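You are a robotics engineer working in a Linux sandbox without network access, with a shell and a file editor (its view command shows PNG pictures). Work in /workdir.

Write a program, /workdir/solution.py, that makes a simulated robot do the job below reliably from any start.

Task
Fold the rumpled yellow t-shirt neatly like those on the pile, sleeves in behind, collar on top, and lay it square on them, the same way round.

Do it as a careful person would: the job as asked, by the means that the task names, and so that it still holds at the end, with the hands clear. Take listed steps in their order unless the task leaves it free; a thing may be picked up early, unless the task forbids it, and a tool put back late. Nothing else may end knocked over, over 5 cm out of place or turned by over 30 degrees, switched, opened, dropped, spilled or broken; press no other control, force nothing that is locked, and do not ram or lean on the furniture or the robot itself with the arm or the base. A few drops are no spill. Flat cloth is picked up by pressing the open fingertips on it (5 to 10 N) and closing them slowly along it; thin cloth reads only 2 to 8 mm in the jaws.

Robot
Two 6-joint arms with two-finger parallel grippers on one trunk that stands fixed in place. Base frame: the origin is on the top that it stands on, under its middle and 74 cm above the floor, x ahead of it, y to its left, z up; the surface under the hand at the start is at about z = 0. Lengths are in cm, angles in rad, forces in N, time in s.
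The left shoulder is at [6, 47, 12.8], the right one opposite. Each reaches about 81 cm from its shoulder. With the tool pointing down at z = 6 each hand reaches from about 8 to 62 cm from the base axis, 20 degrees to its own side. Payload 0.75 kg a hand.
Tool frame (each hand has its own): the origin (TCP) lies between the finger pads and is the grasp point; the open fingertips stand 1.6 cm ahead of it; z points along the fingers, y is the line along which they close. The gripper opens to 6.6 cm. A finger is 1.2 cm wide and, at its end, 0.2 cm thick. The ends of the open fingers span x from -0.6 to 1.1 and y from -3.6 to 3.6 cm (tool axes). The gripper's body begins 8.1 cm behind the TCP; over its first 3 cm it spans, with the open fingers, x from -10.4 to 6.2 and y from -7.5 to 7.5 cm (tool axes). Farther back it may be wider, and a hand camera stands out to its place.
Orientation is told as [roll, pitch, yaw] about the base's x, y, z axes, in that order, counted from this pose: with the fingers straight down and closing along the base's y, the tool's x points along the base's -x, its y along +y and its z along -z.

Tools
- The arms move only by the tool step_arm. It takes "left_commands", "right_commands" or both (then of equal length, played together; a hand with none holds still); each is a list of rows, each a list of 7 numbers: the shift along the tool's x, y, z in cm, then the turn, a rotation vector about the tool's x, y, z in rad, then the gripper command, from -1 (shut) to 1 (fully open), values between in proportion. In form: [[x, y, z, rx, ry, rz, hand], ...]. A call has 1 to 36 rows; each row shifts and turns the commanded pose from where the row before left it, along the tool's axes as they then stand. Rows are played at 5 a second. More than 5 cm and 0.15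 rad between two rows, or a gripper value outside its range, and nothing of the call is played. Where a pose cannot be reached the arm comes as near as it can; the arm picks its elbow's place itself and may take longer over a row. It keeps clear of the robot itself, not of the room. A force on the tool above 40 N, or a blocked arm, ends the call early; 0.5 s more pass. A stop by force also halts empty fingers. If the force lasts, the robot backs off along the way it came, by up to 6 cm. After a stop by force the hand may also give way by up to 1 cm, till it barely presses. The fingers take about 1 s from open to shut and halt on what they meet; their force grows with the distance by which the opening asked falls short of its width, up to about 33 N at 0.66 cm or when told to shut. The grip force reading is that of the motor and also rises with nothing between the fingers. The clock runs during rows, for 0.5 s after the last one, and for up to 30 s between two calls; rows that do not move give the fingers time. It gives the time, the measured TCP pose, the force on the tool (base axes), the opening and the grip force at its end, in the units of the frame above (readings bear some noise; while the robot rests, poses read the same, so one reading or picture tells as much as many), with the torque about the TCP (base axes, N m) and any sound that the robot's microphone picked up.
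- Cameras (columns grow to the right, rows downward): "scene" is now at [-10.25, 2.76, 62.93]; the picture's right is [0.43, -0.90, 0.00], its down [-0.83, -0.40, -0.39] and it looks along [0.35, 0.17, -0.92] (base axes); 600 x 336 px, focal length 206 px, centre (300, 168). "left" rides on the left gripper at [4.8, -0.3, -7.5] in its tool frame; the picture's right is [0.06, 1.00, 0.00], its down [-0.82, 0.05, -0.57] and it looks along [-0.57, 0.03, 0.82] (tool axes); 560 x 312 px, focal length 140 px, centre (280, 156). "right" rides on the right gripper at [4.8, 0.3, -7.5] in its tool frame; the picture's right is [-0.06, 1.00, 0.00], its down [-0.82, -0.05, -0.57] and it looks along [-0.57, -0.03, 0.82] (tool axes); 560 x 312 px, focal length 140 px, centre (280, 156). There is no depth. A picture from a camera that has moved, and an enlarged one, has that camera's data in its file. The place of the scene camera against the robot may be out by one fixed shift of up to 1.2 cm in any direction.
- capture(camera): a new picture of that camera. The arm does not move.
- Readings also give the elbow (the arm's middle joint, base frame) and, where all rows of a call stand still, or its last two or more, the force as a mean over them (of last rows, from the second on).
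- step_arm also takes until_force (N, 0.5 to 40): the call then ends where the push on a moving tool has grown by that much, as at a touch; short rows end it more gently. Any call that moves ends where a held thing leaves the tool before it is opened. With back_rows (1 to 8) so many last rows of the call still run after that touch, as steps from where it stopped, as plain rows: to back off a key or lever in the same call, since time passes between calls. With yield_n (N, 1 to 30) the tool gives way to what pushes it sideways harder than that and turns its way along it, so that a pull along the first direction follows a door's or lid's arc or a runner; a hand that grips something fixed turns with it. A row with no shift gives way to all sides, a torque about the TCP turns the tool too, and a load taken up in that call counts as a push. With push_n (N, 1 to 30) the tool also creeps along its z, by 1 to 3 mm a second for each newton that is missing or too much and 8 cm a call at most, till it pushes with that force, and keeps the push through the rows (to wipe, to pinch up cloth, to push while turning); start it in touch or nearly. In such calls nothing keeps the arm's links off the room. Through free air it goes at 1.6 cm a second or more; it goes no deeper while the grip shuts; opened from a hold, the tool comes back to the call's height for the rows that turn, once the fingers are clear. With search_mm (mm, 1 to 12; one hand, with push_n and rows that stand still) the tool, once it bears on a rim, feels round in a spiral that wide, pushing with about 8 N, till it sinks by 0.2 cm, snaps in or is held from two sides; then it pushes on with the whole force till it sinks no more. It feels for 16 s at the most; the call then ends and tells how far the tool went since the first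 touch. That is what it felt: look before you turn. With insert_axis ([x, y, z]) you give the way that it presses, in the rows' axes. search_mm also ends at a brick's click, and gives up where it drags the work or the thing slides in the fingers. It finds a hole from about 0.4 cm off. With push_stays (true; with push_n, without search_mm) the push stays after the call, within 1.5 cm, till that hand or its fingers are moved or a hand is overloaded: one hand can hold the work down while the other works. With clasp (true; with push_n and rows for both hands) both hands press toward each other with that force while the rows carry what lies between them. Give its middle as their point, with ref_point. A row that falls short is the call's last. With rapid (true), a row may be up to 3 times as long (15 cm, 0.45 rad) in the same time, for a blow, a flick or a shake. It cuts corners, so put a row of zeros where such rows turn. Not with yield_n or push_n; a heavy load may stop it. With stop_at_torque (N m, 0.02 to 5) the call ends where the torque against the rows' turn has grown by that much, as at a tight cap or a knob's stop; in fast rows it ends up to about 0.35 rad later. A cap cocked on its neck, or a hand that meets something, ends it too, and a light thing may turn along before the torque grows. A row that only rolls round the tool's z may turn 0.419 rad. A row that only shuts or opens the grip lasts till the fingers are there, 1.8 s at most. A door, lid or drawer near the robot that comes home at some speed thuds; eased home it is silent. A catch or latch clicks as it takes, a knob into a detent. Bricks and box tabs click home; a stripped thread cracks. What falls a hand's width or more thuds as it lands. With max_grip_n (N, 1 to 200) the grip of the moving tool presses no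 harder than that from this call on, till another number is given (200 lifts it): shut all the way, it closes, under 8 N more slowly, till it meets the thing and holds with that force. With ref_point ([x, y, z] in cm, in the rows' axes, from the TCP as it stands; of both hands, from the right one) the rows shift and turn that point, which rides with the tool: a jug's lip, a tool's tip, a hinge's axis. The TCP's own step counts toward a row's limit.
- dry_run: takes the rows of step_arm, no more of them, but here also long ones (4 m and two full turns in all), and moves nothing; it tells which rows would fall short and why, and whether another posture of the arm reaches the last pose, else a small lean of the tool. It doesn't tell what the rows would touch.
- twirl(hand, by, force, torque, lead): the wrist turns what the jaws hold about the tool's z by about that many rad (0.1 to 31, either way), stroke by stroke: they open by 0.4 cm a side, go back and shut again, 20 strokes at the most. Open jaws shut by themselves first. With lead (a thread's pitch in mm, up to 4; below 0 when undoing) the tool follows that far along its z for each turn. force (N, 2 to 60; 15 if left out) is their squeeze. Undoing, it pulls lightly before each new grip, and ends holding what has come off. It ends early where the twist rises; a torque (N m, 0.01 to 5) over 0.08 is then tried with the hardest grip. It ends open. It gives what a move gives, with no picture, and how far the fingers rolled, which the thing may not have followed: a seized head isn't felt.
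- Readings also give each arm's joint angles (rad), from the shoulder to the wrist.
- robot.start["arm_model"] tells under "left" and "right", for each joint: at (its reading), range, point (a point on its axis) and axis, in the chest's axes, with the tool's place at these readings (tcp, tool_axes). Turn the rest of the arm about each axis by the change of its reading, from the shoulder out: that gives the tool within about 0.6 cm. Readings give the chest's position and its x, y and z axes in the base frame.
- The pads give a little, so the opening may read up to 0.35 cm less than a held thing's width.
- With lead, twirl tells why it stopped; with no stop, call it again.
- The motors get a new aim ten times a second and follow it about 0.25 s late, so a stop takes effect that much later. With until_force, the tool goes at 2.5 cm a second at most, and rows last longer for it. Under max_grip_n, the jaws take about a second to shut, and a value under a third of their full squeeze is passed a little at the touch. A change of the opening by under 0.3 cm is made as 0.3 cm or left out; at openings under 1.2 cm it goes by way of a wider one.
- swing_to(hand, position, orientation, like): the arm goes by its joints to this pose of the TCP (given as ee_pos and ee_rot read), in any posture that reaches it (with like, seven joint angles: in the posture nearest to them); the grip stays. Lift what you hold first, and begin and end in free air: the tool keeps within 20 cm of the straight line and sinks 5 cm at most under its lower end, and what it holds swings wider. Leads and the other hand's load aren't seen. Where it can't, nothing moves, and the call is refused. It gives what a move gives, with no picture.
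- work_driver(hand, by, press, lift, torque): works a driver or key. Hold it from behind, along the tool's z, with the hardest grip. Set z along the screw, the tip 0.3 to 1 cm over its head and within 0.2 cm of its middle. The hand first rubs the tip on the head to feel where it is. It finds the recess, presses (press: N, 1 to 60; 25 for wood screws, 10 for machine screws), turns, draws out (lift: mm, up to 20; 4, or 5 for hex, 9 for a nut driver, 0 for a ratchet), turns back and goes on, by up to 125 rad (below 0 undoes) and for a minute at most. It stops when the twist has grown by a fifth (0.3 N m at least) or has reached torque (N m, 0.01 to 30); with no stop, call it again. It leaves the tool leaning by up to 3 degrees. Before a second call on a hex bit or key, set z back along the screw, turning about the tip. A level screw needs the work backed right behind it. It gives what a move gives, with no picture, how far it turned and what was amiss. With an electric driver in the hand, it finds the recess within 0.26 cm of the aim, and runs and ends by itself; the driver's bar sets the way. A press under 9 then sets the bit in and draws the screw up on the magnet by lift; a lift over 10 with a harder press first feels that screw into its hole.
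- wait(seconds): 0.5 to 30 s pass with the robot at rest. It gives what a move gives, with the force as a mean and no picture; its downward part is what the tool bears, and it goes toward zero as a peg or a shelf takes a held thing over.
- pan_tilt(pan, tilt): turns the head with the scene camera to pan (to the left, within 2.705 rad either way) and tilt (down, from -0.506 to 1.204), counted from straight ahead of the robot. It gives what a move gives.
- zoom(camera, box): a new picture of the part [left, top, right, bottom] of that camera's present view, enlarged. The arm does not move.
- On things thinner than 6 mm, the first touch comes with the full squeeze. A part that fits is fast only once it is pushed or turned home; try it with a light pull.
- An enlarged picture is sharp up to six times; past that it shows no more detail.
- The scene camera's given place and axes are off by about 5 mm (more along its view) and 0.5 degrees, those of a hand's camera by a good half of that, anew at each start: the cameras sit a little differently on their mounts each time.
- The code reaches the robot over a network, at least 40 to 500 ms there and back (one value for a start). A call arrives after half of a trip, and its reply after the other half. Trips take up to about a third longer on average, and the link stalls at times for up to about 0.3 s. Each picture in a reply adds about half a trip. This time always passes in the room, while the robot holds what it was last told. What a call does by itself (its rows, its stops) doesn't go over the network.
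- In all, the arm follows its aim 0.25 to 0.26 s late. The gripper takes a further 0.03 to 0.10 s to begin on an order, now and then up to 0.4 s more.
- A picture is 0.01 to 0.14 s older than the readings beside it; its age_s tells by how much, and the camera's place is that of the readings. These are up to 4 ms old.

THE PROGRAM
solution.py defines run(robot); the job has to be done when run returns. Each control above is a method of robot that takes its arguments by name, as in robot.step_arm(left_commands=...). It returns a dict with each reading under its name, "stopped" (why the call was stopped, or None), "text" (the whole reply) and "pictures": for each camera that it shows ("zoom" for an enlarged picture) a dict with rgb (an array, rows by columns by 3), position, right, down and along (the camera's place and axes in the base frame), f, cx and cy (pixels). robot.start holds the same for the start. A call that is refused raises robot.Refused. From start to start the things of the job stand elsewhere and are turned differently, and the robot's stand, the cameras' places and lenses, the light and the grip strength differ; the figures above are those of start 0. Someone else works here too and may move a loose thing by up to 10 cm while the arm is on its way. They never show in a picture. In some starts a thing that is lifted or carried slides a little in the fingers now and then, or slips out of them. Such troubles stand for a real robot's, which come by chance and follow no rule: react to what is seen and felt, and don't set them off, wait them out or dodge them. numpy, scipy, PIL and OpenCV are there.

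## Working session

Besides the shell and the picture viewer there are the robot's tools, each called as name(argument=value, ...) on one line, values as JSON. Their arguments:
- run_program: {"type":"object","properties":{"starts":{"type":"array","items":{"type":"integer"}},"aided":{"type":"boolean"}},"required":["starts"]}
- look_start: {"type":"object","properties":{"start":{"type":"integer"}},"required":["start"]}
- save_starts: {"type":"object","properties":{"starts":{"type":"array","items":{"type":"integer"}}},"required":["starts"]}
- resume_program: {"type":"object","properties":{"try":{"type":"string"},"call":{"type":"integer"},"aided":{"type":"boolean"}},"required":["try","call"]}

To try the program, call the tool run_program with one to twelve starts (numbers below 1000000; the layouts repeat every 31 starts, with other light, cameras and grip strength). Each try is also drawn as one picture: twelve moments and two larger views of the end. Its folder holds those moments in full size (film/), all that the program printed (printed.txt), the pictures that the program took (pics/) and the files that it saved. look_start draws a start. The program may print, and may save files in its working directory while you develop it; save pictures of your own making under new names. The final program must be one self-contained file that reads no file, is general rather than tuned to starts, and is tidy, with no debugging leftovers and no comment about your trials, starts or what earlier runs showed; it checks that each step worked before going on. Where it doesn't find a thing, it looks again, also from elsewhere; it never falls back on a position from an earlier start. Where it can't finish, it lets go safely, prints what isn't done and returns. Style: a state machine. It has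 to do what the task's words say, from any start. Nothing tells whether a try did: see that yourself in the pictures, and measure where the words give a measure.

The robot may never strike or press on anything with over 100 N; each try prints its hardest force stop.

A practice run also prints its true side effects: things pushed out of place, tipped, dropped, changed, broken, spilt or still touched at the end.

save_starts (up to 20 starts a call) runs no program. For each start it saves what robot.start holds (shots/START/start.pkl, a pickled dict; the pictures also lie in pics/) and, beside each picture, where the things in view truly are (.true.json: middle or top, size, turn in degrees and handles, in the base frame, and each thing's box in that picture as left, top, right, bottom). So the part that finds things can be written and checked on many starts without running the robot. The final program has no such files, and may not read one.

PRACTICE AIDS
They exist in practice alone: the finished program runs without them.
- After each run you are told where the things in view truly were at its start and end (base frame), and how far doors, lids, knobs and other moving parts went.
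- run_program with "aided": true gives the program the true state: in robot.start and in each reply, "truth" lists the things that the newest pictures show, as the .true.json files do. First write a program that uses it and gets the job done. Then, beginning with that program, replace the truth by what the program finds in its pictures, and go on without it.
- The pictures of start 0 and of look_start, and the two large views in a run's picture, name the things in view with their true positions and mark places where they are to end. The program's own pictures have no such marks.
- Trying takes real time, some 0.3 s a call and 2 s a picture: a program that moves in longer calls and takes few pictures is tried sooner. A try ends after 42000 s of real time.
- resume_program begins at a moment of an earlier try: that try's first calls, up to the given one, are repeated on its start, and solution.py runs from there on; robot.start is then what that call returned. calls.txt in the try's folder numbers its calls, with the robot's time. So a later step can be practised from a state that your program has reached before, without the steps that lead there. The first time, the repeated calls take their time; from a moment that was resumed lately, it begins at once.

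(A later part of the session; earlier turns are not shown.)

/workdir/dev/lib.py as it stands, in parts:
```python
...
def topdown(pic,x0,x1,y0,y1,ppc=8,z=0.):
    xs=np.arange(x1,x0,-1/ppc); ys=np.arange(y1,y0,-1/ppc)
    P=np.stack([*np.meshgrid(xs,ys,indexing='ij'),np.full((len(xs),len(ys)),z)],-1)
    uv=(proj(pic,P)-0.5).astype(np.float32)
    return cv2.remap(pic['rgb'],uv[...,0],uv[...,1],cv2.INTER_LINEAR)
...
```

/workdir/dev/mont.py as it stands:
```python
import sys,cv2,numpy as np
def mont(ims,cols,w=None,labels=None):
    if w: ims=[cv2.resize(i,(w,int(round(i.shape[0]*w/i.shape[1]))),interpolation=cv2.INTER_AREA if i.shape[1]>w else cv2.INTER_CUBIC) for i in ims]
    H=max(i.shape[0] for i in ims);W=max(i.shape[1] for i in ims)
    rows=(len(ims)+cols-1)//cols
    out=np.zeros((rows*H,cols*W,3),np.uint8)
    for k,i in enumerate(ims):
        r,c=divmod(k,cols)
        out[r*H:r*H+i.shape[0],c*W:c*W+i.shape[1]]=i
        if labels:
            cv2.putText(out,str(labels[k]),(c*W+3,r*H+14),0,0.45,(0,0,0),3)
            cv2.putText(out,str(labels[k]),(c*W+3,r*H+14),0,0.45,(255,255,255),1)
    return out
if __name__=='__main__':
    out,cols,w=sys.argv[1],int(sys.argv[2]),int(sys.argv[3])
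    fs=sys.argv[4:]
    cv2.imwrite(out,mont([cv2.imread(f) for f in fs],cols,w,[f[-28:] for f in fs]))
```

run_program(starts=[12,13,14,16], aided=true)

```text
start 12: the program ran to its end; ended at 36 s after 22 calls; force stops 0; side effects: none; picture: runs/005_start12/film.png
truly, at the start (base frame, cm): yellow t-shirt middle [17.2, 20.6, 2.6], its own corners (two of the hem, then the upper outer ends) [[18.6, 19.3, 0.1], [17.7, 26.0, 0.1], [17.1, 30.1, 0.5], [20.4, 11.3, 0.1]], the middle of its top edge [21.7, 31.2, 0.1], 24% lying open; folded yellow t-shirt middle [30.0, -26.0, 5.2], turned -102.0 degrees; folded yellow t-shirt middle [30.6, -26.3, 3.1], turned -101.0 degrees; folded yellow t-shirt middle [29.9, -26.6, 1.0], turned -104.0 degrees; lunch box lid middle [52.7, 61.9, 6.7], turned to -0.0 degrees (shut 0.0, open 105.0); water bottle middle [53.0, -80.0, 10.7], turned -78.0 degrees; lunch box middle [53.0, 62.0, 2.2], turned -78.0 degrees
truly, at the end (base frame, cm): yellow t-shirt middle [46.6, 13.1, 1.5], its own corners (two of the hem, then the upper outer ends) [[36.4, 12.3, 0.2], [56.3, -7.0, 0.7], [47.7, -7.4, 0.2], [46.1, 31.5, 0.1]], the middle of its top edge [39.1, 15.0, 1.3], 32% lying open; folded yellow t-shirt middle [30.0, -26.0, 5.2], turned -102.0 degrees; folded yellow t-shirt middle [30.6, -26.3, 3.1], turned -101.0 degrees; folded yellow t-shirt middle [29.9, -26.6, 1.0], turned -104.0 degrees; lunch box lid middle [52.7, 61.9, 6.7], turned to -0.0 degrees (shut 0.0, open 105.0); lunch box middle [53.0, 62.0, 2.2], turned -78.0 degrees; lid middle [53.0, -80.0, 21.0], turned -78.0 degrees
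truly, parts that move: lunch box lid turns from 0 (shut) to 105 (open) degrees: -0 at the start, -0 to -0 on the way, -0 at the end
   T  ([[18.6, 19.3, 0.1], [17.7, 26.0, 0.1], [17.1, 30.1, 0.5], [20.4, 11.3, 0.1]], [21.7, 31.2, 0.1], 0.24, 7.3)
[3] down t=5.0 real=20 | l p=[20.6 12.1  2. ] e=[ 0.5 -0.2  1. ] er=[-0.   -0.01  0.  ] F=[-0.4, 1.0, 20.7] w=6.59 gf=0.2
[4] shut t=8.3 real=107 | l p=[20.2 11.6  1.9] e=[ 0.2 -0.7  0.9] er=[-0.02 -0.02 -0.01] F=[-1.3, -2.3, 18.4] w=0.59 gf=16.1
[5] lift t=12.5 real=215 | l p=[34.7  7.2 61.4] e=[-0.3 -0.8 -0.6] er=[ 0.03 -0.   -0.01] F=[-5.0, 6.6, -11.4] w=0.52 gf=29.1
   T  ([[35.5, -0.1, 40.2], [27.9, 4.7, 25.7], [29.6, 10.7, 22.1], [36.0, 5.3, 62.3]], [40.1, 4.6, 41.1], 0.11, 65.2)
[8] pre t=16.4 real=313 | r p=[25.  -0.7 24.8] e=[-0.1 -0.3 -0.8] er=[-0.03 -0.01  0.  ] F=[-3.6, -4.7, -0.5] w=6.59 gf=0.2
   T  ([[35.6, -0.1, 40.2], [28.0, 4.5, 25.7], [29.6, 10.6, 22.1], [36.0, 5.3, 62.3]], [40.1, 4.6, 41.1], 0.11, 65.3)
[13] shut t=20.5 real=420 | r p=[29.6 10.4 24.2] e=[ 0.  -0.2 -0.9] er=[-0.03 -0.01 -0.  ] F=[-1.8, -9.9, 0.2] w=0.22 gf=29.1
   T  ([[35.5, 0.3, 40.1], [28.8, 7.6, 25.6], [30.8, 12.4, 22.1], [36.0, 5.3, 62.3]], [40.2, 4.7, 41.2], 0.1, 65.3)
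L 37.78925773285312
[15] stretch t=23.9 real=519 | l p=[34.8 30.3 41.8] e=[-0.2 -0.6 -0.2] er=[-0.    0.01 -0.02] F=[3.2, -4.3, 5.0] w=0.52 gf=29.0 | r p=[34.6 -5.9 40.9] e=[-0.4  1.  -1.1] er=[-0.03  0.    0.02] F=[5.9, 8.3, 5.8] w=0.22 gf=28.9
   T  ([[37.6, 13.5, 23.0], [33.2, -7.9, 43.6], [34.1, -4.5, 39.1], [37.0, 29.3, 41.4]], [35.3, 15.2, 28.9], 0.16, 45.7)
[17] laid t=28.3 real=622 | l p=[47.6 30.5  3.8] e=[-0.4 -0.4 -0.2] er=[ 0.01  0.   -0.01] F=[-5.2, 1.6, 1.1] w=0.52 gf=29.2 | r p=[47.3 -7.   3.7] e=[-0.7 -0.1 -0.3] er=[-0.02 -0.    0.02] F=[-7.9, -7.0, 0.2] w=0.22 gf=29.2
[19] clear t=34.0 real=699 | l p=[35.  46.7 24.4] e=[ 0.  -0.3 -0.6] er=[0.   0.01 0.  ] F=[1.1, -0.9, -3.9] w=6.59 gf=0.1 | r p=[ 35.2 -39.8  24.7] e=[ 0.2  0.2 -0.3] er=[-0. -0. -0.] F=[5.2, 2.0, 2.9] w=6.59 gf=0.0
   T  ([[36.4, 12.3, 0.2], [56.3, -7.0, 0.7], [47.7, -7.4, 0.2], [46.1, 31.5, 0.1]], [39.1, 15.0, 1.3], 0.32, 5.3)

start 13: the program ran to its end; ended at 53 s after 32 calls; force stops 0; side effects: none; picture: runs/005_start13/film.png
truly, at the start (base frame, cm): yellow t-shirt middle [24.5, 3.7, 2.6], its own corners (two of the hem, then the upper outer ends) [[25.9, 2.4, 0.1], [25.1, 9.0, 0.1], [24.5, 13.2, 0.5], [27.6, -5.6, 0.1]], the middle of its top edge [29.1, 14.3, 0.1], 24% lying open; folded yellow t-shirt middle [28.6, -32.8, 5.2], turned -57.0 degrees; folded yellow t-shirt middle [28.7, -32.5, 3.1], turned -56.0 degrees; folded yellow t-shirt middle [28.6, -33.4, 1.0], turned -59.0 degrees; lunch box lid middle [52.7, 51.9, 6.7], turned to -0.0 degrees (shut 0.0, open 105.0)
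truly, at the end (base frame, cm): yellow t-shirt middle [38.5, 11.6, 0.8], its own corners (two of the hem, then the upper outer ends) [[19.8, 26.3, 1.4], [20.5, -3.7, 0.2], [42.5, -9.5, 0.2], [45.1, 32.4, 1.7]], the middle of its top edge [37.1, 12.5, 0.9], 64% lying open; folded yellow t-shirt middle [28.6, -32.8, 5.2], turned -57.0 degrees; folded yellow t-shirt middle [28.7, -32.5, 3.1], turned -56.0 degrees; lunch box lid middle [52.7, 51.9, 6.7], turned to -0.0 degrees (shut 0.0, open 105.0); folded yellow t-shirt middle [28.6, -33.4, 1.0], turned -59.0 degrees; lunch box middle [53.0, 52.0, 2.2], turned -78.0 degrees
truly, parts that move: lunch box lid turns from 0 (shut) to 105 (open) degrees: -0 at the start, -0 to -0 on the way, -0 at the end
] F=[1.9, -6.4, 5.9] w=0.42 gf=23.0
[5] lift t=13.2 real=228 | l p=[34.8  7.9 61.8] e=[-0.2 -0.1 -0.2] er=[ 0.01  0.01 -0.  ] F=[-5.2, 5.6, -11.3] w=0.4 gf=23.4
   T  ([[35.1, 3.9, 38.7], [29.5, 5.5, 24.8], [30.4, 10.0, 21.2], [37.2, 6.6, 62.5]], [39.4, 8.7, 41.1], 0.1, 66.1)
[8] pre t=17.4 real=306 | r p=[25.5 -1.7 24.3] e=[-0.2 -0.7 -0.4] er=[-0.01  0.   -0.01] F=[-4.4, -6.3, -1.7] w=6.6 gf=0.1
   T  ([[35.2, 3.9, 38.7], [29.7, 5.7, 24.8], [30.5, 10.1, 21.2], [37.2, 6.6, 62.6]], [39.5, 8.7, 41.1], 0.1, 66.1)
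[13] shut t=22.8 real=409 | r p=[30.3  9.9 24.1] e=[-0.2 -0.2 -0.1] er=[-0.  0. -0.] F=[-3.8, -7.1, -0.4] w=0.33 gf=23.8
   T  ([[35.5, 4.0, 38.7], [29.3, 8.0, 24.8], [30.3, 11.3, 21.7], [37.2, 6.6, 62.6]], [39.4, 8.8, 41.1], 0.1, 66.2)
[16] swap t=28.7 real=515 | l p=[24.9 27.  25. ] e=[-0.1 -0.   0. ] er=[-0. -0. -0.] F=[1.9, -2.6, 1.9] w=6.56 gf=0.1 | r p=[35.5  4.4 64.4] e=[ 0.5 -0.7 -1.5] er=[-0.04  0.02 -0.01] F=[-1.5, -4.9, -4.0] w=0.33 gf=22.9
   T  ([[30.8, 1.4, 40.0], [33.8, 1.6, 65.4], [36.6, 6.9, 64.1], [40.7, 9.2, 24.7]], [32.2, 7.8, 47.7], 0.13, 67.9)
[18] pre t=30.6 real=545 | l p=[32.2 18.6 27.6] e=[-0.3  0.5 -0.6] er=[0.01 0.01 0.01] F=[-1.6, 4.6, -2.6] w=6.56 gf=0.1
   T  ([[30.4, 2.1, 40.1], [33.8, 1.6, 65.4], [36.6, 6.9, 64.1], [40.5, 9.6, 24.7]], [32.1, 8.1, 47.7], 0.13, 67.9)
[23] shut t=36.4 real=638 | l p=[40.4  9.8 27.6] e=[-0.   0.2 -0.1] er=[ 0.01 -0.    0.  ] F=[-2.6, 4.7, 0.0] w=0.26 gf=22.7
   T  ([[30.3, 2.2, 40.1], [33.8, 1.7, 65.4], [36.5, 7.0, 64.1], [39.9, 10.8, 24.9]], [32.3, 8.4, 47.6], 0.13, 67.9)
L 37.64337126241485
[25] stretch t=40.1 real=695 | l p=[34.9 30.4 42. ] e=[-0.1 -0.4  0. ] er=[-0.    0.   -0.01] F=[3.8, -4.4, 4.5] w=0.26 gf=23.1 | r p=[34.2 -7.8 40.8] e=[-0.8 -1.  -1.2] er=[-0.04  0.03  0.  ] F=[4.9, 8.3, 6.5] w=0.31 gf=22.7
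   T  ([[34.7, 25.8, 10.4], [35.0, -3.6, 10.6], [34.1, -6.8, 37.9], [33.9, 31.3, 39.6]], [29.9, 12.7, 33.0], 0.23, 44.2)
[27] laid t=44.8 real=761 | l p=[47.3 30.8  4.2] e=[-0.7 -0.   0.2] er=[-0.    0.01 -0.01] F=[-5.9, 3.0, 1.3] w=0.26 gf=22.8 | r p=[46.  -9.2  2.7] e=[-2.  -2.3 -1.3] er=[-0.03  0.03  0.01] F=[-8.1, -6.4, -0.1] w=0.31 gf=22.8
[29] clear t=49.9 real=813 | l p=[35.  46.8 24.2] e=[ 0.  -0.2 -0.8] er=[-0.01  0.02  0.  ] F=[-0.5, -1.2, -3.2] w=6.6 gf=0.1 | r p=[ 34.5 -41.7  24.7] e=[-0.5 -1.7 -0.3] er=[-0.01  0.04 -0.  ] F=[4.2, 1.6, 1.1] w=6.6 gf=0.0
   T  ([[19.8, 26.3, 1.4], [20.5, -3.7, 0.2], [42.5, -9.5, 0.2], [45.1, 32.4, 1.7]], [37.1, 12.5, 0.9], 0.64, 5.3)

start 14: the program ran to its end; ended at 44 s after 32 calls; force stops 0; side effects: none; picture: runs/005_start14/film.png
truly, at the start (base frame, cm): yellow t-shirt middle [18.6, 8.4, 2.6], its own corners (two of the hem, then the upper outer ends) [[20.3, 7.8, 0.1], [16.8, 13.5, 0.1], [14.5, 17.0, 0.5], [25.3, 1.2, 0.1]], the middle of its top edge [18.2, 19.9, 0.1], 24% lying open; folded yellow t-shirt middle [29.6, -24.9, 5.2], turned -82.0 degrees; folded yellow t-shirt middle [30.3, -23.8, 3.1], turned -81.0 degrees; folded yellow t-shirt middle [29.8, -24.5, 1.0], turned -83.0 degrees
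truly, at the end (base frame, cm): yellow t-shirt middle [40.2, 11.6, 0.8], its own corners (two of the hem, then the upper outer ends) [[30.1, 8.6, 1.0], [49.1, -11.5, 2.5], [23.6, 0.9, 0.1], [47.3, 35.2, 0.8]], the middle of its top edge [30.6, 24.8, 0.3], 58% lying open; lunch box lid middle [52.7, 51.9, 6.7], turned to -0.0 degrees (shut 0.0, open 105.0); folded yellow t-shirt middle [29.6, -24.9, 5.2], turned -82.0 degrees; folded yellow t-shirt middle [30.3, -23.8, 3.1], turned -81.0 degrees; folded yellow t-shirt middle [29.8, -24.5, 1.0], turned -83.0 degrees; lunch box middle [53.0, 52.0, 2.2], turned -78.0 degrees
truly, parts that move: lunch box lid turns from 0 (shut) to 105 (open) degrees: -0 at the start, -0 to -0 on the way, -0 at the end
, 4.2] w=0.48 gf=24.0
[5] lift t=11.2 real=179 | l p=[34.5  8.  61.6] e=[-0.5  0.  -0.4] er=[ 0.01  0.01 -0.01] F=[-5.1, 5.3, -12.2] w=0.48 gf=24.0
   T  ([[34.0, 0.6, 34.8], [30.4, 10.7, 18.0], [32.6, 11.8, 16.6], [35.5, 7.3, 61.4]], [39.0, 8.6, 38.7], 0.11, 64.7)
[8] pre t=14.6 real=255 | r p=[27.6  0.4 20.1] e=[-0.1 -0.5 -0. ] er=[-0.01 -0.   -0.01] F=[-2.6, -7.5, -0.8] w=6.59 gf=0.1
   T  ([[34.6, 0.7, 34.8], [30.7, 10.4, 18.0], [32.8, 11.6, 16.7], [35.5, 7.4, 61.5]], [39.2, 8.6, 38.8], 0.11, 64.7)
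[13] shut t=18.5 real=333 | r p=[32.7 11.3 19.8] e=[-0.1 -0.3  0.1] er=[-0.01 -0.    0.  ] F=[-3.3, -7.2, 0.7] w=0.16 gf=23.7
   T  ([[33.3, 1.1, 34.7], [33.5, 12.6, 17.9], [34.5, 13.9, 16.8], [35.5, 7.4, 61.5]], [39.2, 8.6, 38.9], 0.1, 64.7)
[16] swap t=24.2 real=429 | l p=[25.2 26.9 25.3] e=[ 0.2 -0.1  0.3] er=[-0. -0. -0.] F=[2.9, -2.1, 4.5] w=6.59 gf=0.0 | r p=[35.1  4.7 64.6] e=[ 0.1 -0.3 -1.4] er=[-0.03  0.02  0.  ] F=[-3.0, -3.9, -3.2] w=0.16 gf=24.0
   T  ([[45.2, 4.6, 37.3], [36.7, 6.5, 64.4], [30.5, 3.2, 31.8], [34.4, 3.8, 15.2]], [39.3, 17.0, 21.9], 0.13, 65.7)
[18] pre t=25.7 real=449 | l p=[27.8 14.1 18.3] e=[ 0.   0.3 -0.4] er=[0.01 0.01 0.  ] F=[-2.6, 4.8, -1.2] w=6.59 gf=0.0
   T  ([[44.0, 6.9, 37.2], [36.7, 6.5, 64.5], [31.8, 1.1, 32.0], [35.7, 1.6, 15.3]], [36.0, 16.7, 21.9], 0.12, 65.8)
[23] shut t=29.4 real=492 | l p=[35.7  1.8 18. ] e=[ 0.   0.2 -0.3] er=[0.01 0.01 0.  ] F=[-2.5, 3.3, 0.9] w=0.26 gf=23.6
   T  ([[44.3, 6.3, 37.2], [36.7, 6.5, 64.5], [32.9, -1.1, 32.2], [38.3, 0.9, 15.9]], [38.1, 8.2, 21.5], 0.1, 65.8)
L 46.79120964454755
[25] stretch t=33.2 real=549 | l p=[34.8 35.4 42. ] e=[-0.2 -0.  -0. ] er=[-0.01  0.   -0.01] F=[4.0, -4.3, 5.9] w=0.26 gf=24.3 | r p=[ 34.4 -12.   41. ] e=[-0.6 -0.6 -1. ] er=[-0.03  0.02  0.  ] F=[4.0, 8.5, 5.6] w=0.16 gf=24.0
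   T  ([[33.5, 10.0, 21.2], [35.4, -11.3, 38.7], [38.4, 3.2, 8.6], [36.6, 35.2, 38.9]], [36.5, 26.5, 18.6], 0.19, 42.6)
[27] laid t=37.3 real=611 | l p=[47.2 34.8  3.7] e=[-0.9 -0.6 -0.3] er=[-0.01  0.02 -0.01] F=[-6.2, 1.8, 1.0] w=0.26 gf=23.9 | r p=[ 46.4 -13.    3.4] e=[-1.6 -1.6 -0.6] er=[-0.02  0.02  0.01] F=[-7.9, -5.6, 0.9] w=0.16 gf=24.0
[29] clear t=42.1 real=644 | l p=[35.  46.9 24.3] e=[ 0.  -0.1 -0.7] er=[-0.01  0.02 -0.  ] F=[0.3, -0.5, -4.4] w=6.54 gf=0.0 | r p=[ 34.7 -41.4  24.8] e=[-0.3 -1.4 -0.1] er=[-0.01  0.02  0.  ] F=[6.4, 1.8, 3.7] w=6.59 gf=0.1
   T  ([[30.1, 8.6, 1.0], [49.1, -11.5, 2.5], [23.6, 0.9, 0.1], [47.3, 35.2, 0.8]], [30.6, 24.8, 0.3], 0.58, 3.3)

start 16: the program ran to its end; ended at 35 s after 22 calls; force stops 0; side effects: none; picture: runs/005_start16/film.png
truly, at the start (base frame, cm): yellow t-shirt middle [16.3, 6.2, 2.6], its own corners (two of the hem, then the upper outer ends) [[17.9, 5.2, 0.1], [15.6, 11.5, 0.1], [14.1, 15.4, 0.5], [21.5, -2.2, 0.1]], the middle of its top edge [18.3, 17.5, 0.1], 24% lying open; folded yellow t-shirt middle [29.3, -32.1, 5.2], turned -109.0 degrees; folded yellow t-shirt middle [29.8, -32.0, 3.1], turned -108.0 degrees; folded yellow t-shirt middle [29.1, -32.2, 1.0], turned -111.0 degrees; water bottle middle [53.0, -85.0, 10.7], turned -78.0 degrees
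truly, at the end (base frame, cm): yellow t-shirt middle [41.5, 16.0, 1.0], its own corners (two of the hem, then the upper outer ends) [[38.6, 11.3, 0.2], [53.6, -8.8, 0.2], [21.3, 5.2, 0.2], [47.3, 34.4, 0.6]], the middle of its top edge [32.0, 28.7, 0.3], 59% lying open; folded yellow t-shirt middle [29.3, -32.1, 5.2], turned -109.0 degrees; folded yellow t-shirt middle [29.8, -32.0, 3.1], turned -108.0 degrees; folded yellow t-shirt middle [29.1, -32.2, 1.0], turned -111.0 degrees; lunch box lid middle [52.7, 56.9, 6.7], turned to -0.0 degrees (shut 0.0, open 105.0); lunch box middle [53.0, 57.0, 2.2], turned -78.0 degrees
truly, parts that move: lunch box lid turns from 0 (shut) to 105 (open) degrees: -0 at the start, -0 to -0 on the way, -0 at the end
   T  ([[17.9, 5.2, 0.1], [15.6, 11.5, 0.1], [14.1, 15.4, 0.5], [21.5, -2.2, 0.1]], [18.3, 17.5, 0.1], 0.24, 7.3)
[3] down t=4.7 real=19 | l p=[21.8 -2.7  2.4] e=[ 0.3 -0.5  1.4] er=[-0.02 -0.01  0.  ] F=[0.9, -2.9, 16.5] w=6.58 gf=0.2
[4] shut t=8.4 real=115 | l p=[21.1 -3.   2.2] e=[-0.4 -0.8  1.2] er=[-0.02 -0.01 -0.01] F=[-0.4, -5.6, 15.0] w=0.45 gf=32.8
[5] lift t=12.5 real=216 | l p=[34.8  7.7 61.2] e=[-0.2 -0.3 -0.8] er=[ 0.02  0.   -0.  ] F=[-4.2, 6.8, -12.2] w=0.45 gf=32.6
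   T  ([[41.6, 5.6, 33.3], [27.9, 2.0, 17.2], [32.8, 13.9, 16.2], [35.4, 5.9, 60.0]], [41.0, 6.0, 38.9], 0.12, 63.6)
[8] pre t=16.2 real=283 | r p=[28.3  2.3 18.7] e=[ 0.3 -0.6 -1. ] er=[-0.03 -0.01 -0.  ] F=[-3.8, -6.2, -0.5] w=6.61 gf=0.0
   T  ([[42.0, 5.4, 33.4], [27.4, 3.6, 17.2], [33.6, 13.8, 16.3], [35.4, 5.9, 60.1]], [41.2, 5.8, 39.0], 0.11, 63.7)
[13] shut t=20.4 real=360 | r p=[33.4 13.7 18.3] e=[-0.2 -0.1 -1. ] er=[-0.03 -0.    0.01] F=[-4.6, -7.3, -0.4] w=0.0 gf=32.0
   T  ([[42.0, 1.7, 33.8], [32.6, 14.0, 17.2], [36.0, 16.8, 16.8], [35.4, 5.9, 60.1]], [41.1, 5.3, 39.2], 0.1, 63.7)
L 43.51108939109661
[15] stretch t=24.0 real=442 | l p=[35.1 33.5 42.1] e=[ 0.1 -0.3  0.1] er=[-0.   -0.   -0.01] F=[2.6, -2.5, 4.3] w=0.42 gf=33.3 | r p=[35.  -9.2 41.1] e=[ 0.   0.6 -0.9] er=[-0.02  0.    0.01] F=[5.3, 7.2, 5.6] w=0.0 gf=31.2
   T  ([[36.5, 12.2, 24.2], [35.1, -9.2, 40.4], [35.3, 3.9, 10.6], [35.8, 33.1, 40.5]], [36.3, 27.6, 20.4], 0.17, 44.9)
[17] laid t=28.4 real=524 | l p=[47.4 33.5  3.9] e=[-0.6 -0.2 -0.1] er=[ 0.    0.02 -0.01] F=[-7.1, 1.9, 0.0] w=0.42 gf=32.9 | r p=[ 47.7 -10.2   3.6] e=[-0.3 -0.4 -0.4] er=[-0.02  0.    0.01] F=[-6.9, -6.4, 1.1] w=0.0 gf=31.0
[19] clear t=32.9 real=563 | l p=[35.  46.8 24.1] e=[-0.  -0.2 -0.9] er=[-0.01  0.02 -0.01] F=[-0.3, -0.7, -3.9] w=6.61 gf=0.1 | r p=[ 35.4 -39.8  25. ] e=[ 0.4  0.2 -0. ] er=[-0. -0.  0.] F=[6.7, 2.2, 2.7] w=6.58 gf=0.2
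   T  ([[38.6, 11.3, 0.2], [53.6, -8.8, 0.2], [21.3, 5.2, 0.2], [47.3, 34.4, 0.6]], [32.0, 28.7, 0.3], 0.59, 4.0)
```

```bash
cd /workdir; for s in 12 13 14 16; do stat -c '%y %n' runs/005_start$s/pics/000_scene.png runs/005_start$s/film.png; done; python3 dev/mont.py view/a.png 3 600 $(for s in 12 13 14 16; do ls runs/005_start$s/pics/*scene.png | tail -3 | head -2;  ls runs/005_start$s/pics/*zoom.png | tail -1; done)
```

```text
1970-01-01 00:00:00.000000000 +0000 runs/005_start12/pics/000_scene.png
1970-01-01 00:00:00.000000000 +0000 runs/005_start12/film.png
1970-01-01 00:00:00.000000000 +0000 runs/005_start13/pics/000_scene.png
1970-01-01 00:00:00.000000000 +0000 runs/005_start13/film.png
1970-01-01 00:00:00.000000000 +0000 runs/005_start14/pics/000_scene.png
1970-01-01 00:00:00.000000000 +0000 runs/005_start14/film.png
1970-01-01 00:00:00.000000000 +0000 runs/005_start16/pics/000_scene.png
1970-01-01 00:00:00.000000000 +0000 runs/005_start16/film.png
```

View /workdir/view/a.png

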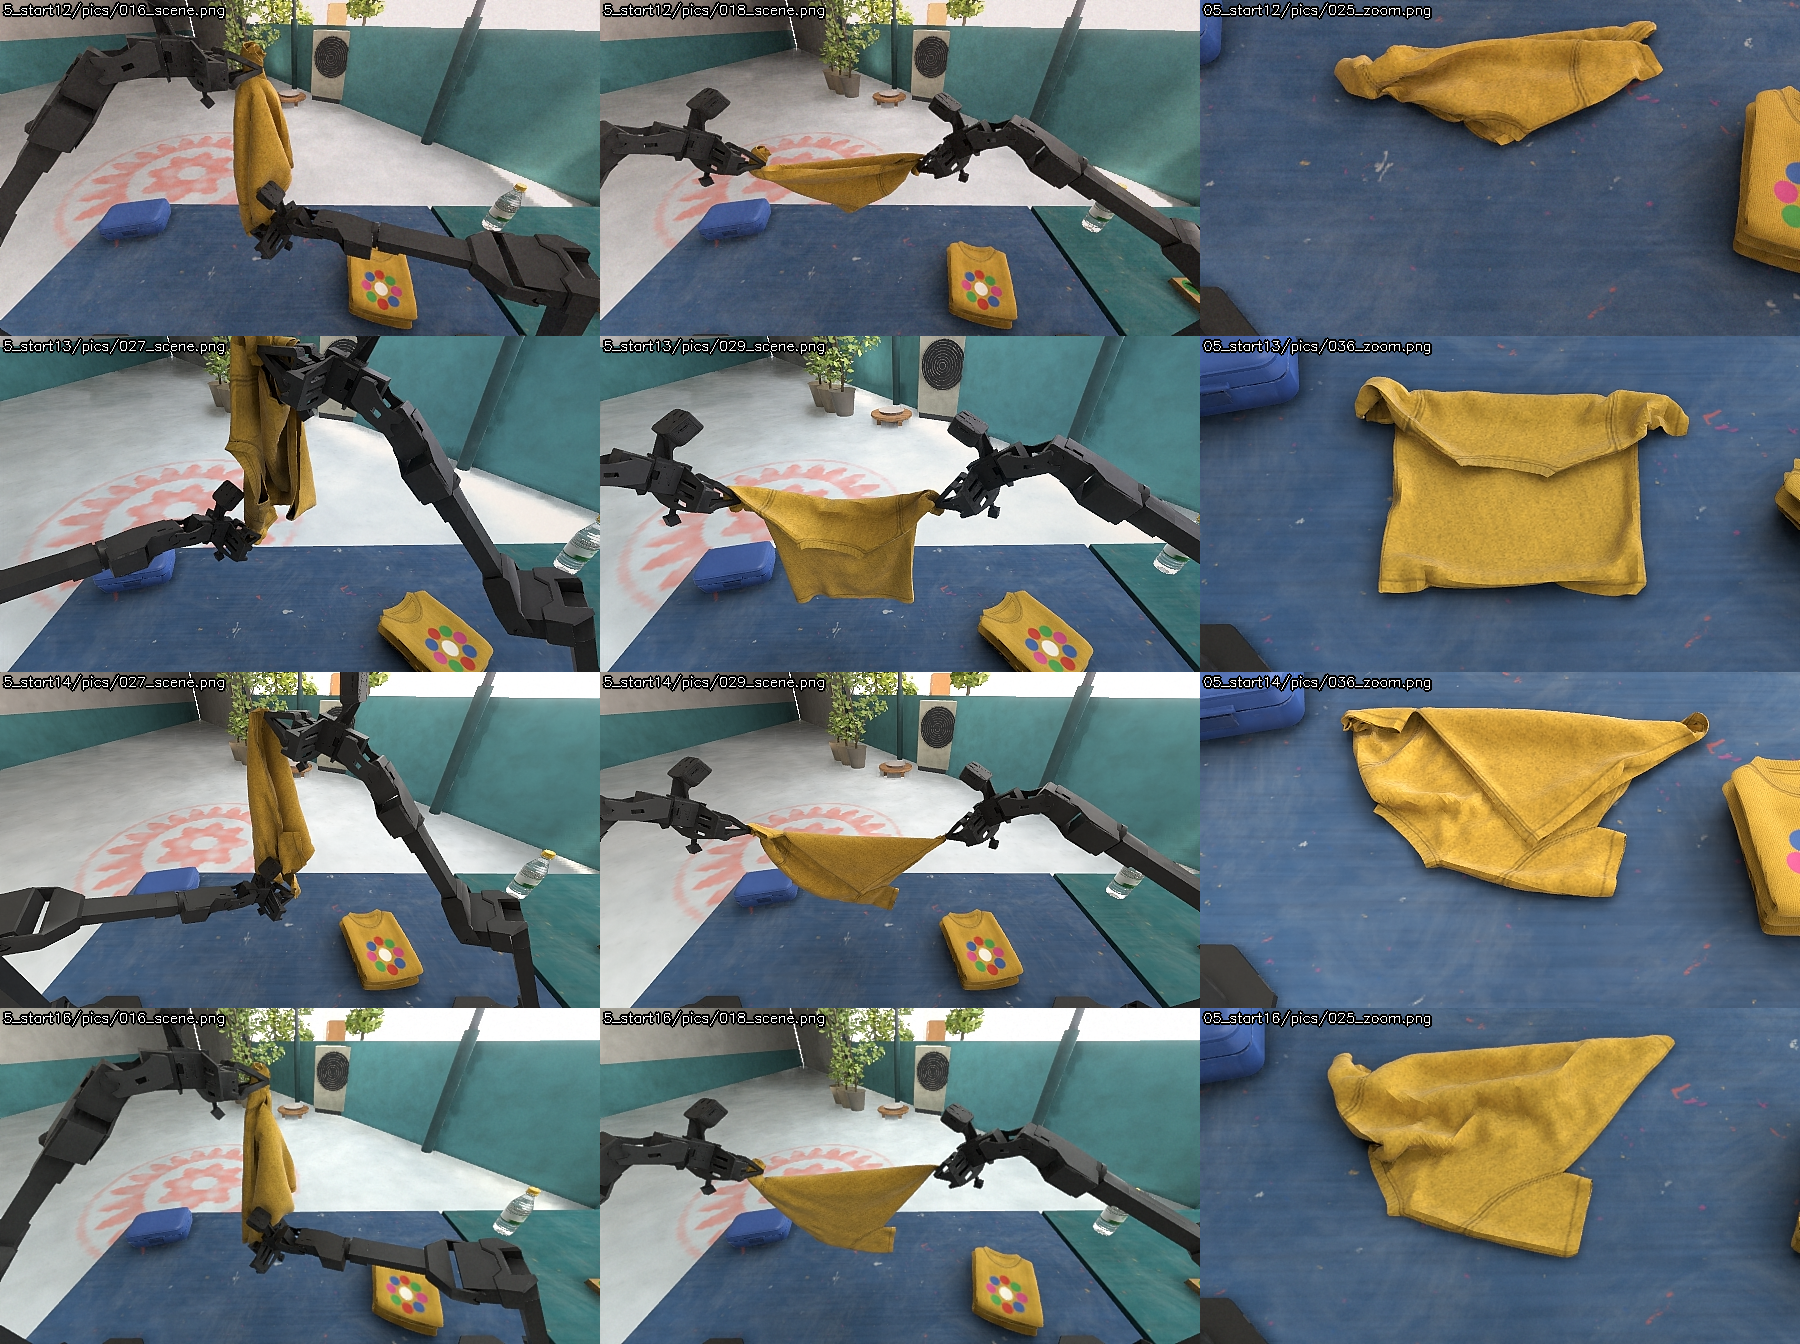

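```bash
cd /workdir; cat >> dev/lib.py <<'E'
def loadpic(f):
    import json
    d=json.load(open(f[:-4]+'.json')); p={k:(np.array(v) if isinstance(v,list) else v) for k,v in d.items()}
    p['rgb']=cv2.imread(f)[...,::-1].copy(); return p
def gridded(im,x1,y1,ppc,step=5):
    im=im.copy()
    for k in range(0,im.shape[0],step*ppc):
        cv2.line(im,(0,k),(im.shape[1],k),(200,200,200),1); cv2.putText(im,str(x1-k//ppc),(0,k-2),0,0.4,(255,255,255),1)
    for k in range(0,im.shape[1],step*ppc):
        cv2.line(im,(k,0),(k,im.shape[0]),(200,200,200),1); cv2.putText(im,str(y1-k//ppc),(k+2,12),0,0.4,(255,255,255),1)
    return im
E
python3 - <<'E'
import sys; sys.path.insert(0,'dev')
from lib import *; from mont import mont
ims=[]
T={13:[[19.8, 26.3, 1.4], [20.5, -3.7, 0.2], [42.5, -9.5, 0.2], [45.1, 32.4, 1.7], [37.1, 12.5, 0.9]],14:[[30.1, 8.6, 1.0], [49.1, -11.5, 2.5], [23.6, 0.9, 0.1], [47.3, 35.2, 0.8], [30.6, 24.8, 0.3]],16:[[38.6, 11.3, 0.2], [53.6, -8.8, 0.2], [21.3, 5.2, 0.2], [47.3, 34.4, 0.6], [32.0, 28.7, 0.3]]}
for s,n in ((13,36),(14,36),(16,25)):
    p=loadpic(f'runs/005_start{s}/pics/0{n}_zoom.png')
    im=gridded(topdown(p,15,55,-15,40,16,0.3),55,40,16)
    for x,y,z in T[s]: cv2.circle(im,(int((40-y)*16),int((55-x)*16)),4,(255,0,0),-1)
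    ims.append(im[...,::-1])
p=loadpic('runs/003_start0/pics/004_zoom.png'); ims.append(gridded(topdown(p,5,45,-35,20,16,6.2),45,20,16)[...,::-1])
cv2.imwrite('view/a.png',mont(ims,2))
E
```

```text
(no output)
```

View /workdir/view/a.png

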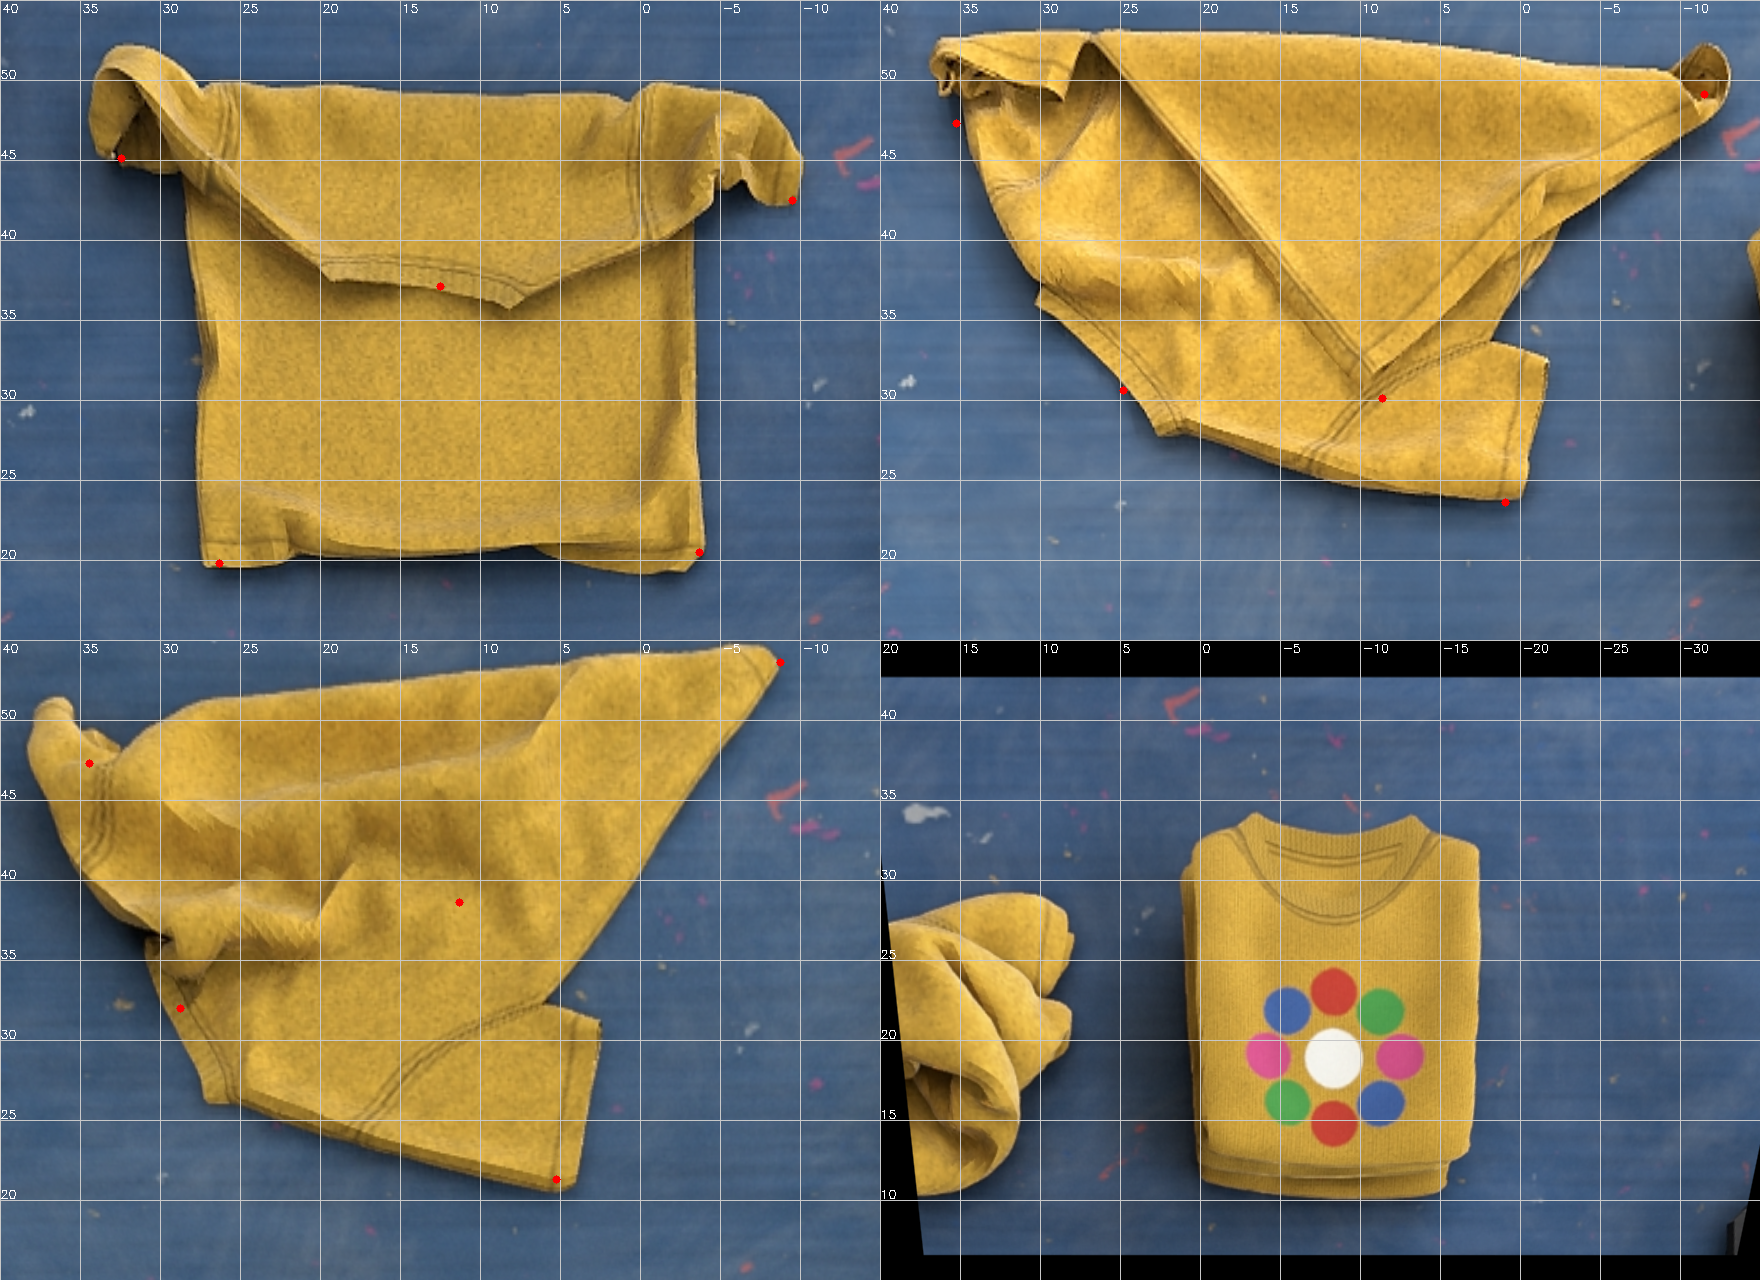

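```bash
cd /workdir; ls runs/005_start14/pics/*.png | xargs -n1 basename | tr '\n' ' '; P=runs/005_start14/pics; Q=runs/005_start13/pics; python3 dev/mont.py view/a.png 4 450 $P/00[89]_*.png $P/01[0-9]_*.png $P/02[0-6]_*.png $Q/01[12]_*.png $Q/02[23]_*.png
```

```text
000_left.png 000_right.png 000_scene.png 002_scene.png 009_scene.png 011_right.png 012_scene.png 014_right.png 016_scene.png 020_scene.png 022_left.png 023_scene.png 025_left.png 027_scene.png 029_scene.png 035_scene.png 036_zoom.png 
```

View /workdir/view/a.png

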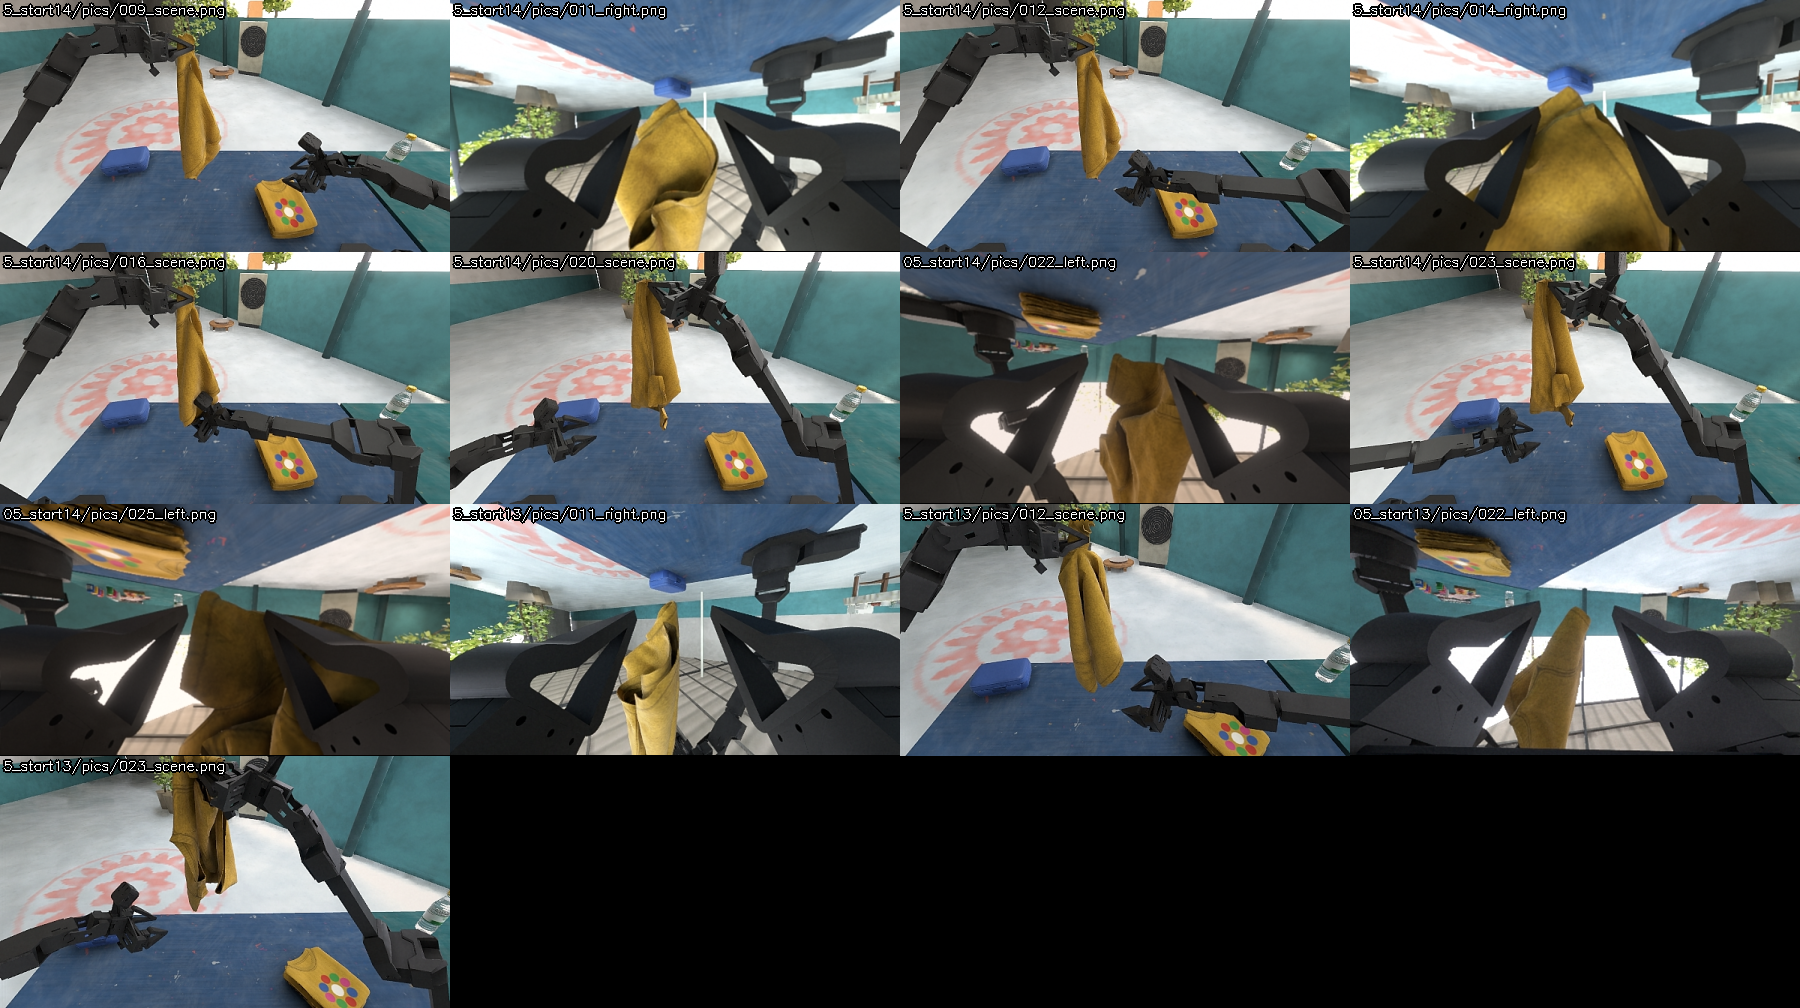

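```bash
cd /workdir; python3 - <<'E'
import sys; sys.path.insert(0,'dev')
from lib import *; from mont import mont
ims=[];L=[]
for s in (0,1,3,10,18,23,19,11,28):
    p=loadpic(f'shots/{s}/pics/000_scene.png') if s else loadpic('runs/003_start0/pics/002_scene.png')
    ims.append(gridded(topdown(p,-40,70,-80,80,4,0.),70,80,4,10)[...,::-1]);L.append(s)
cv2.imwrite('view/a.png',mont(ims,3,560,L))
E
```

```text
(no output)
```

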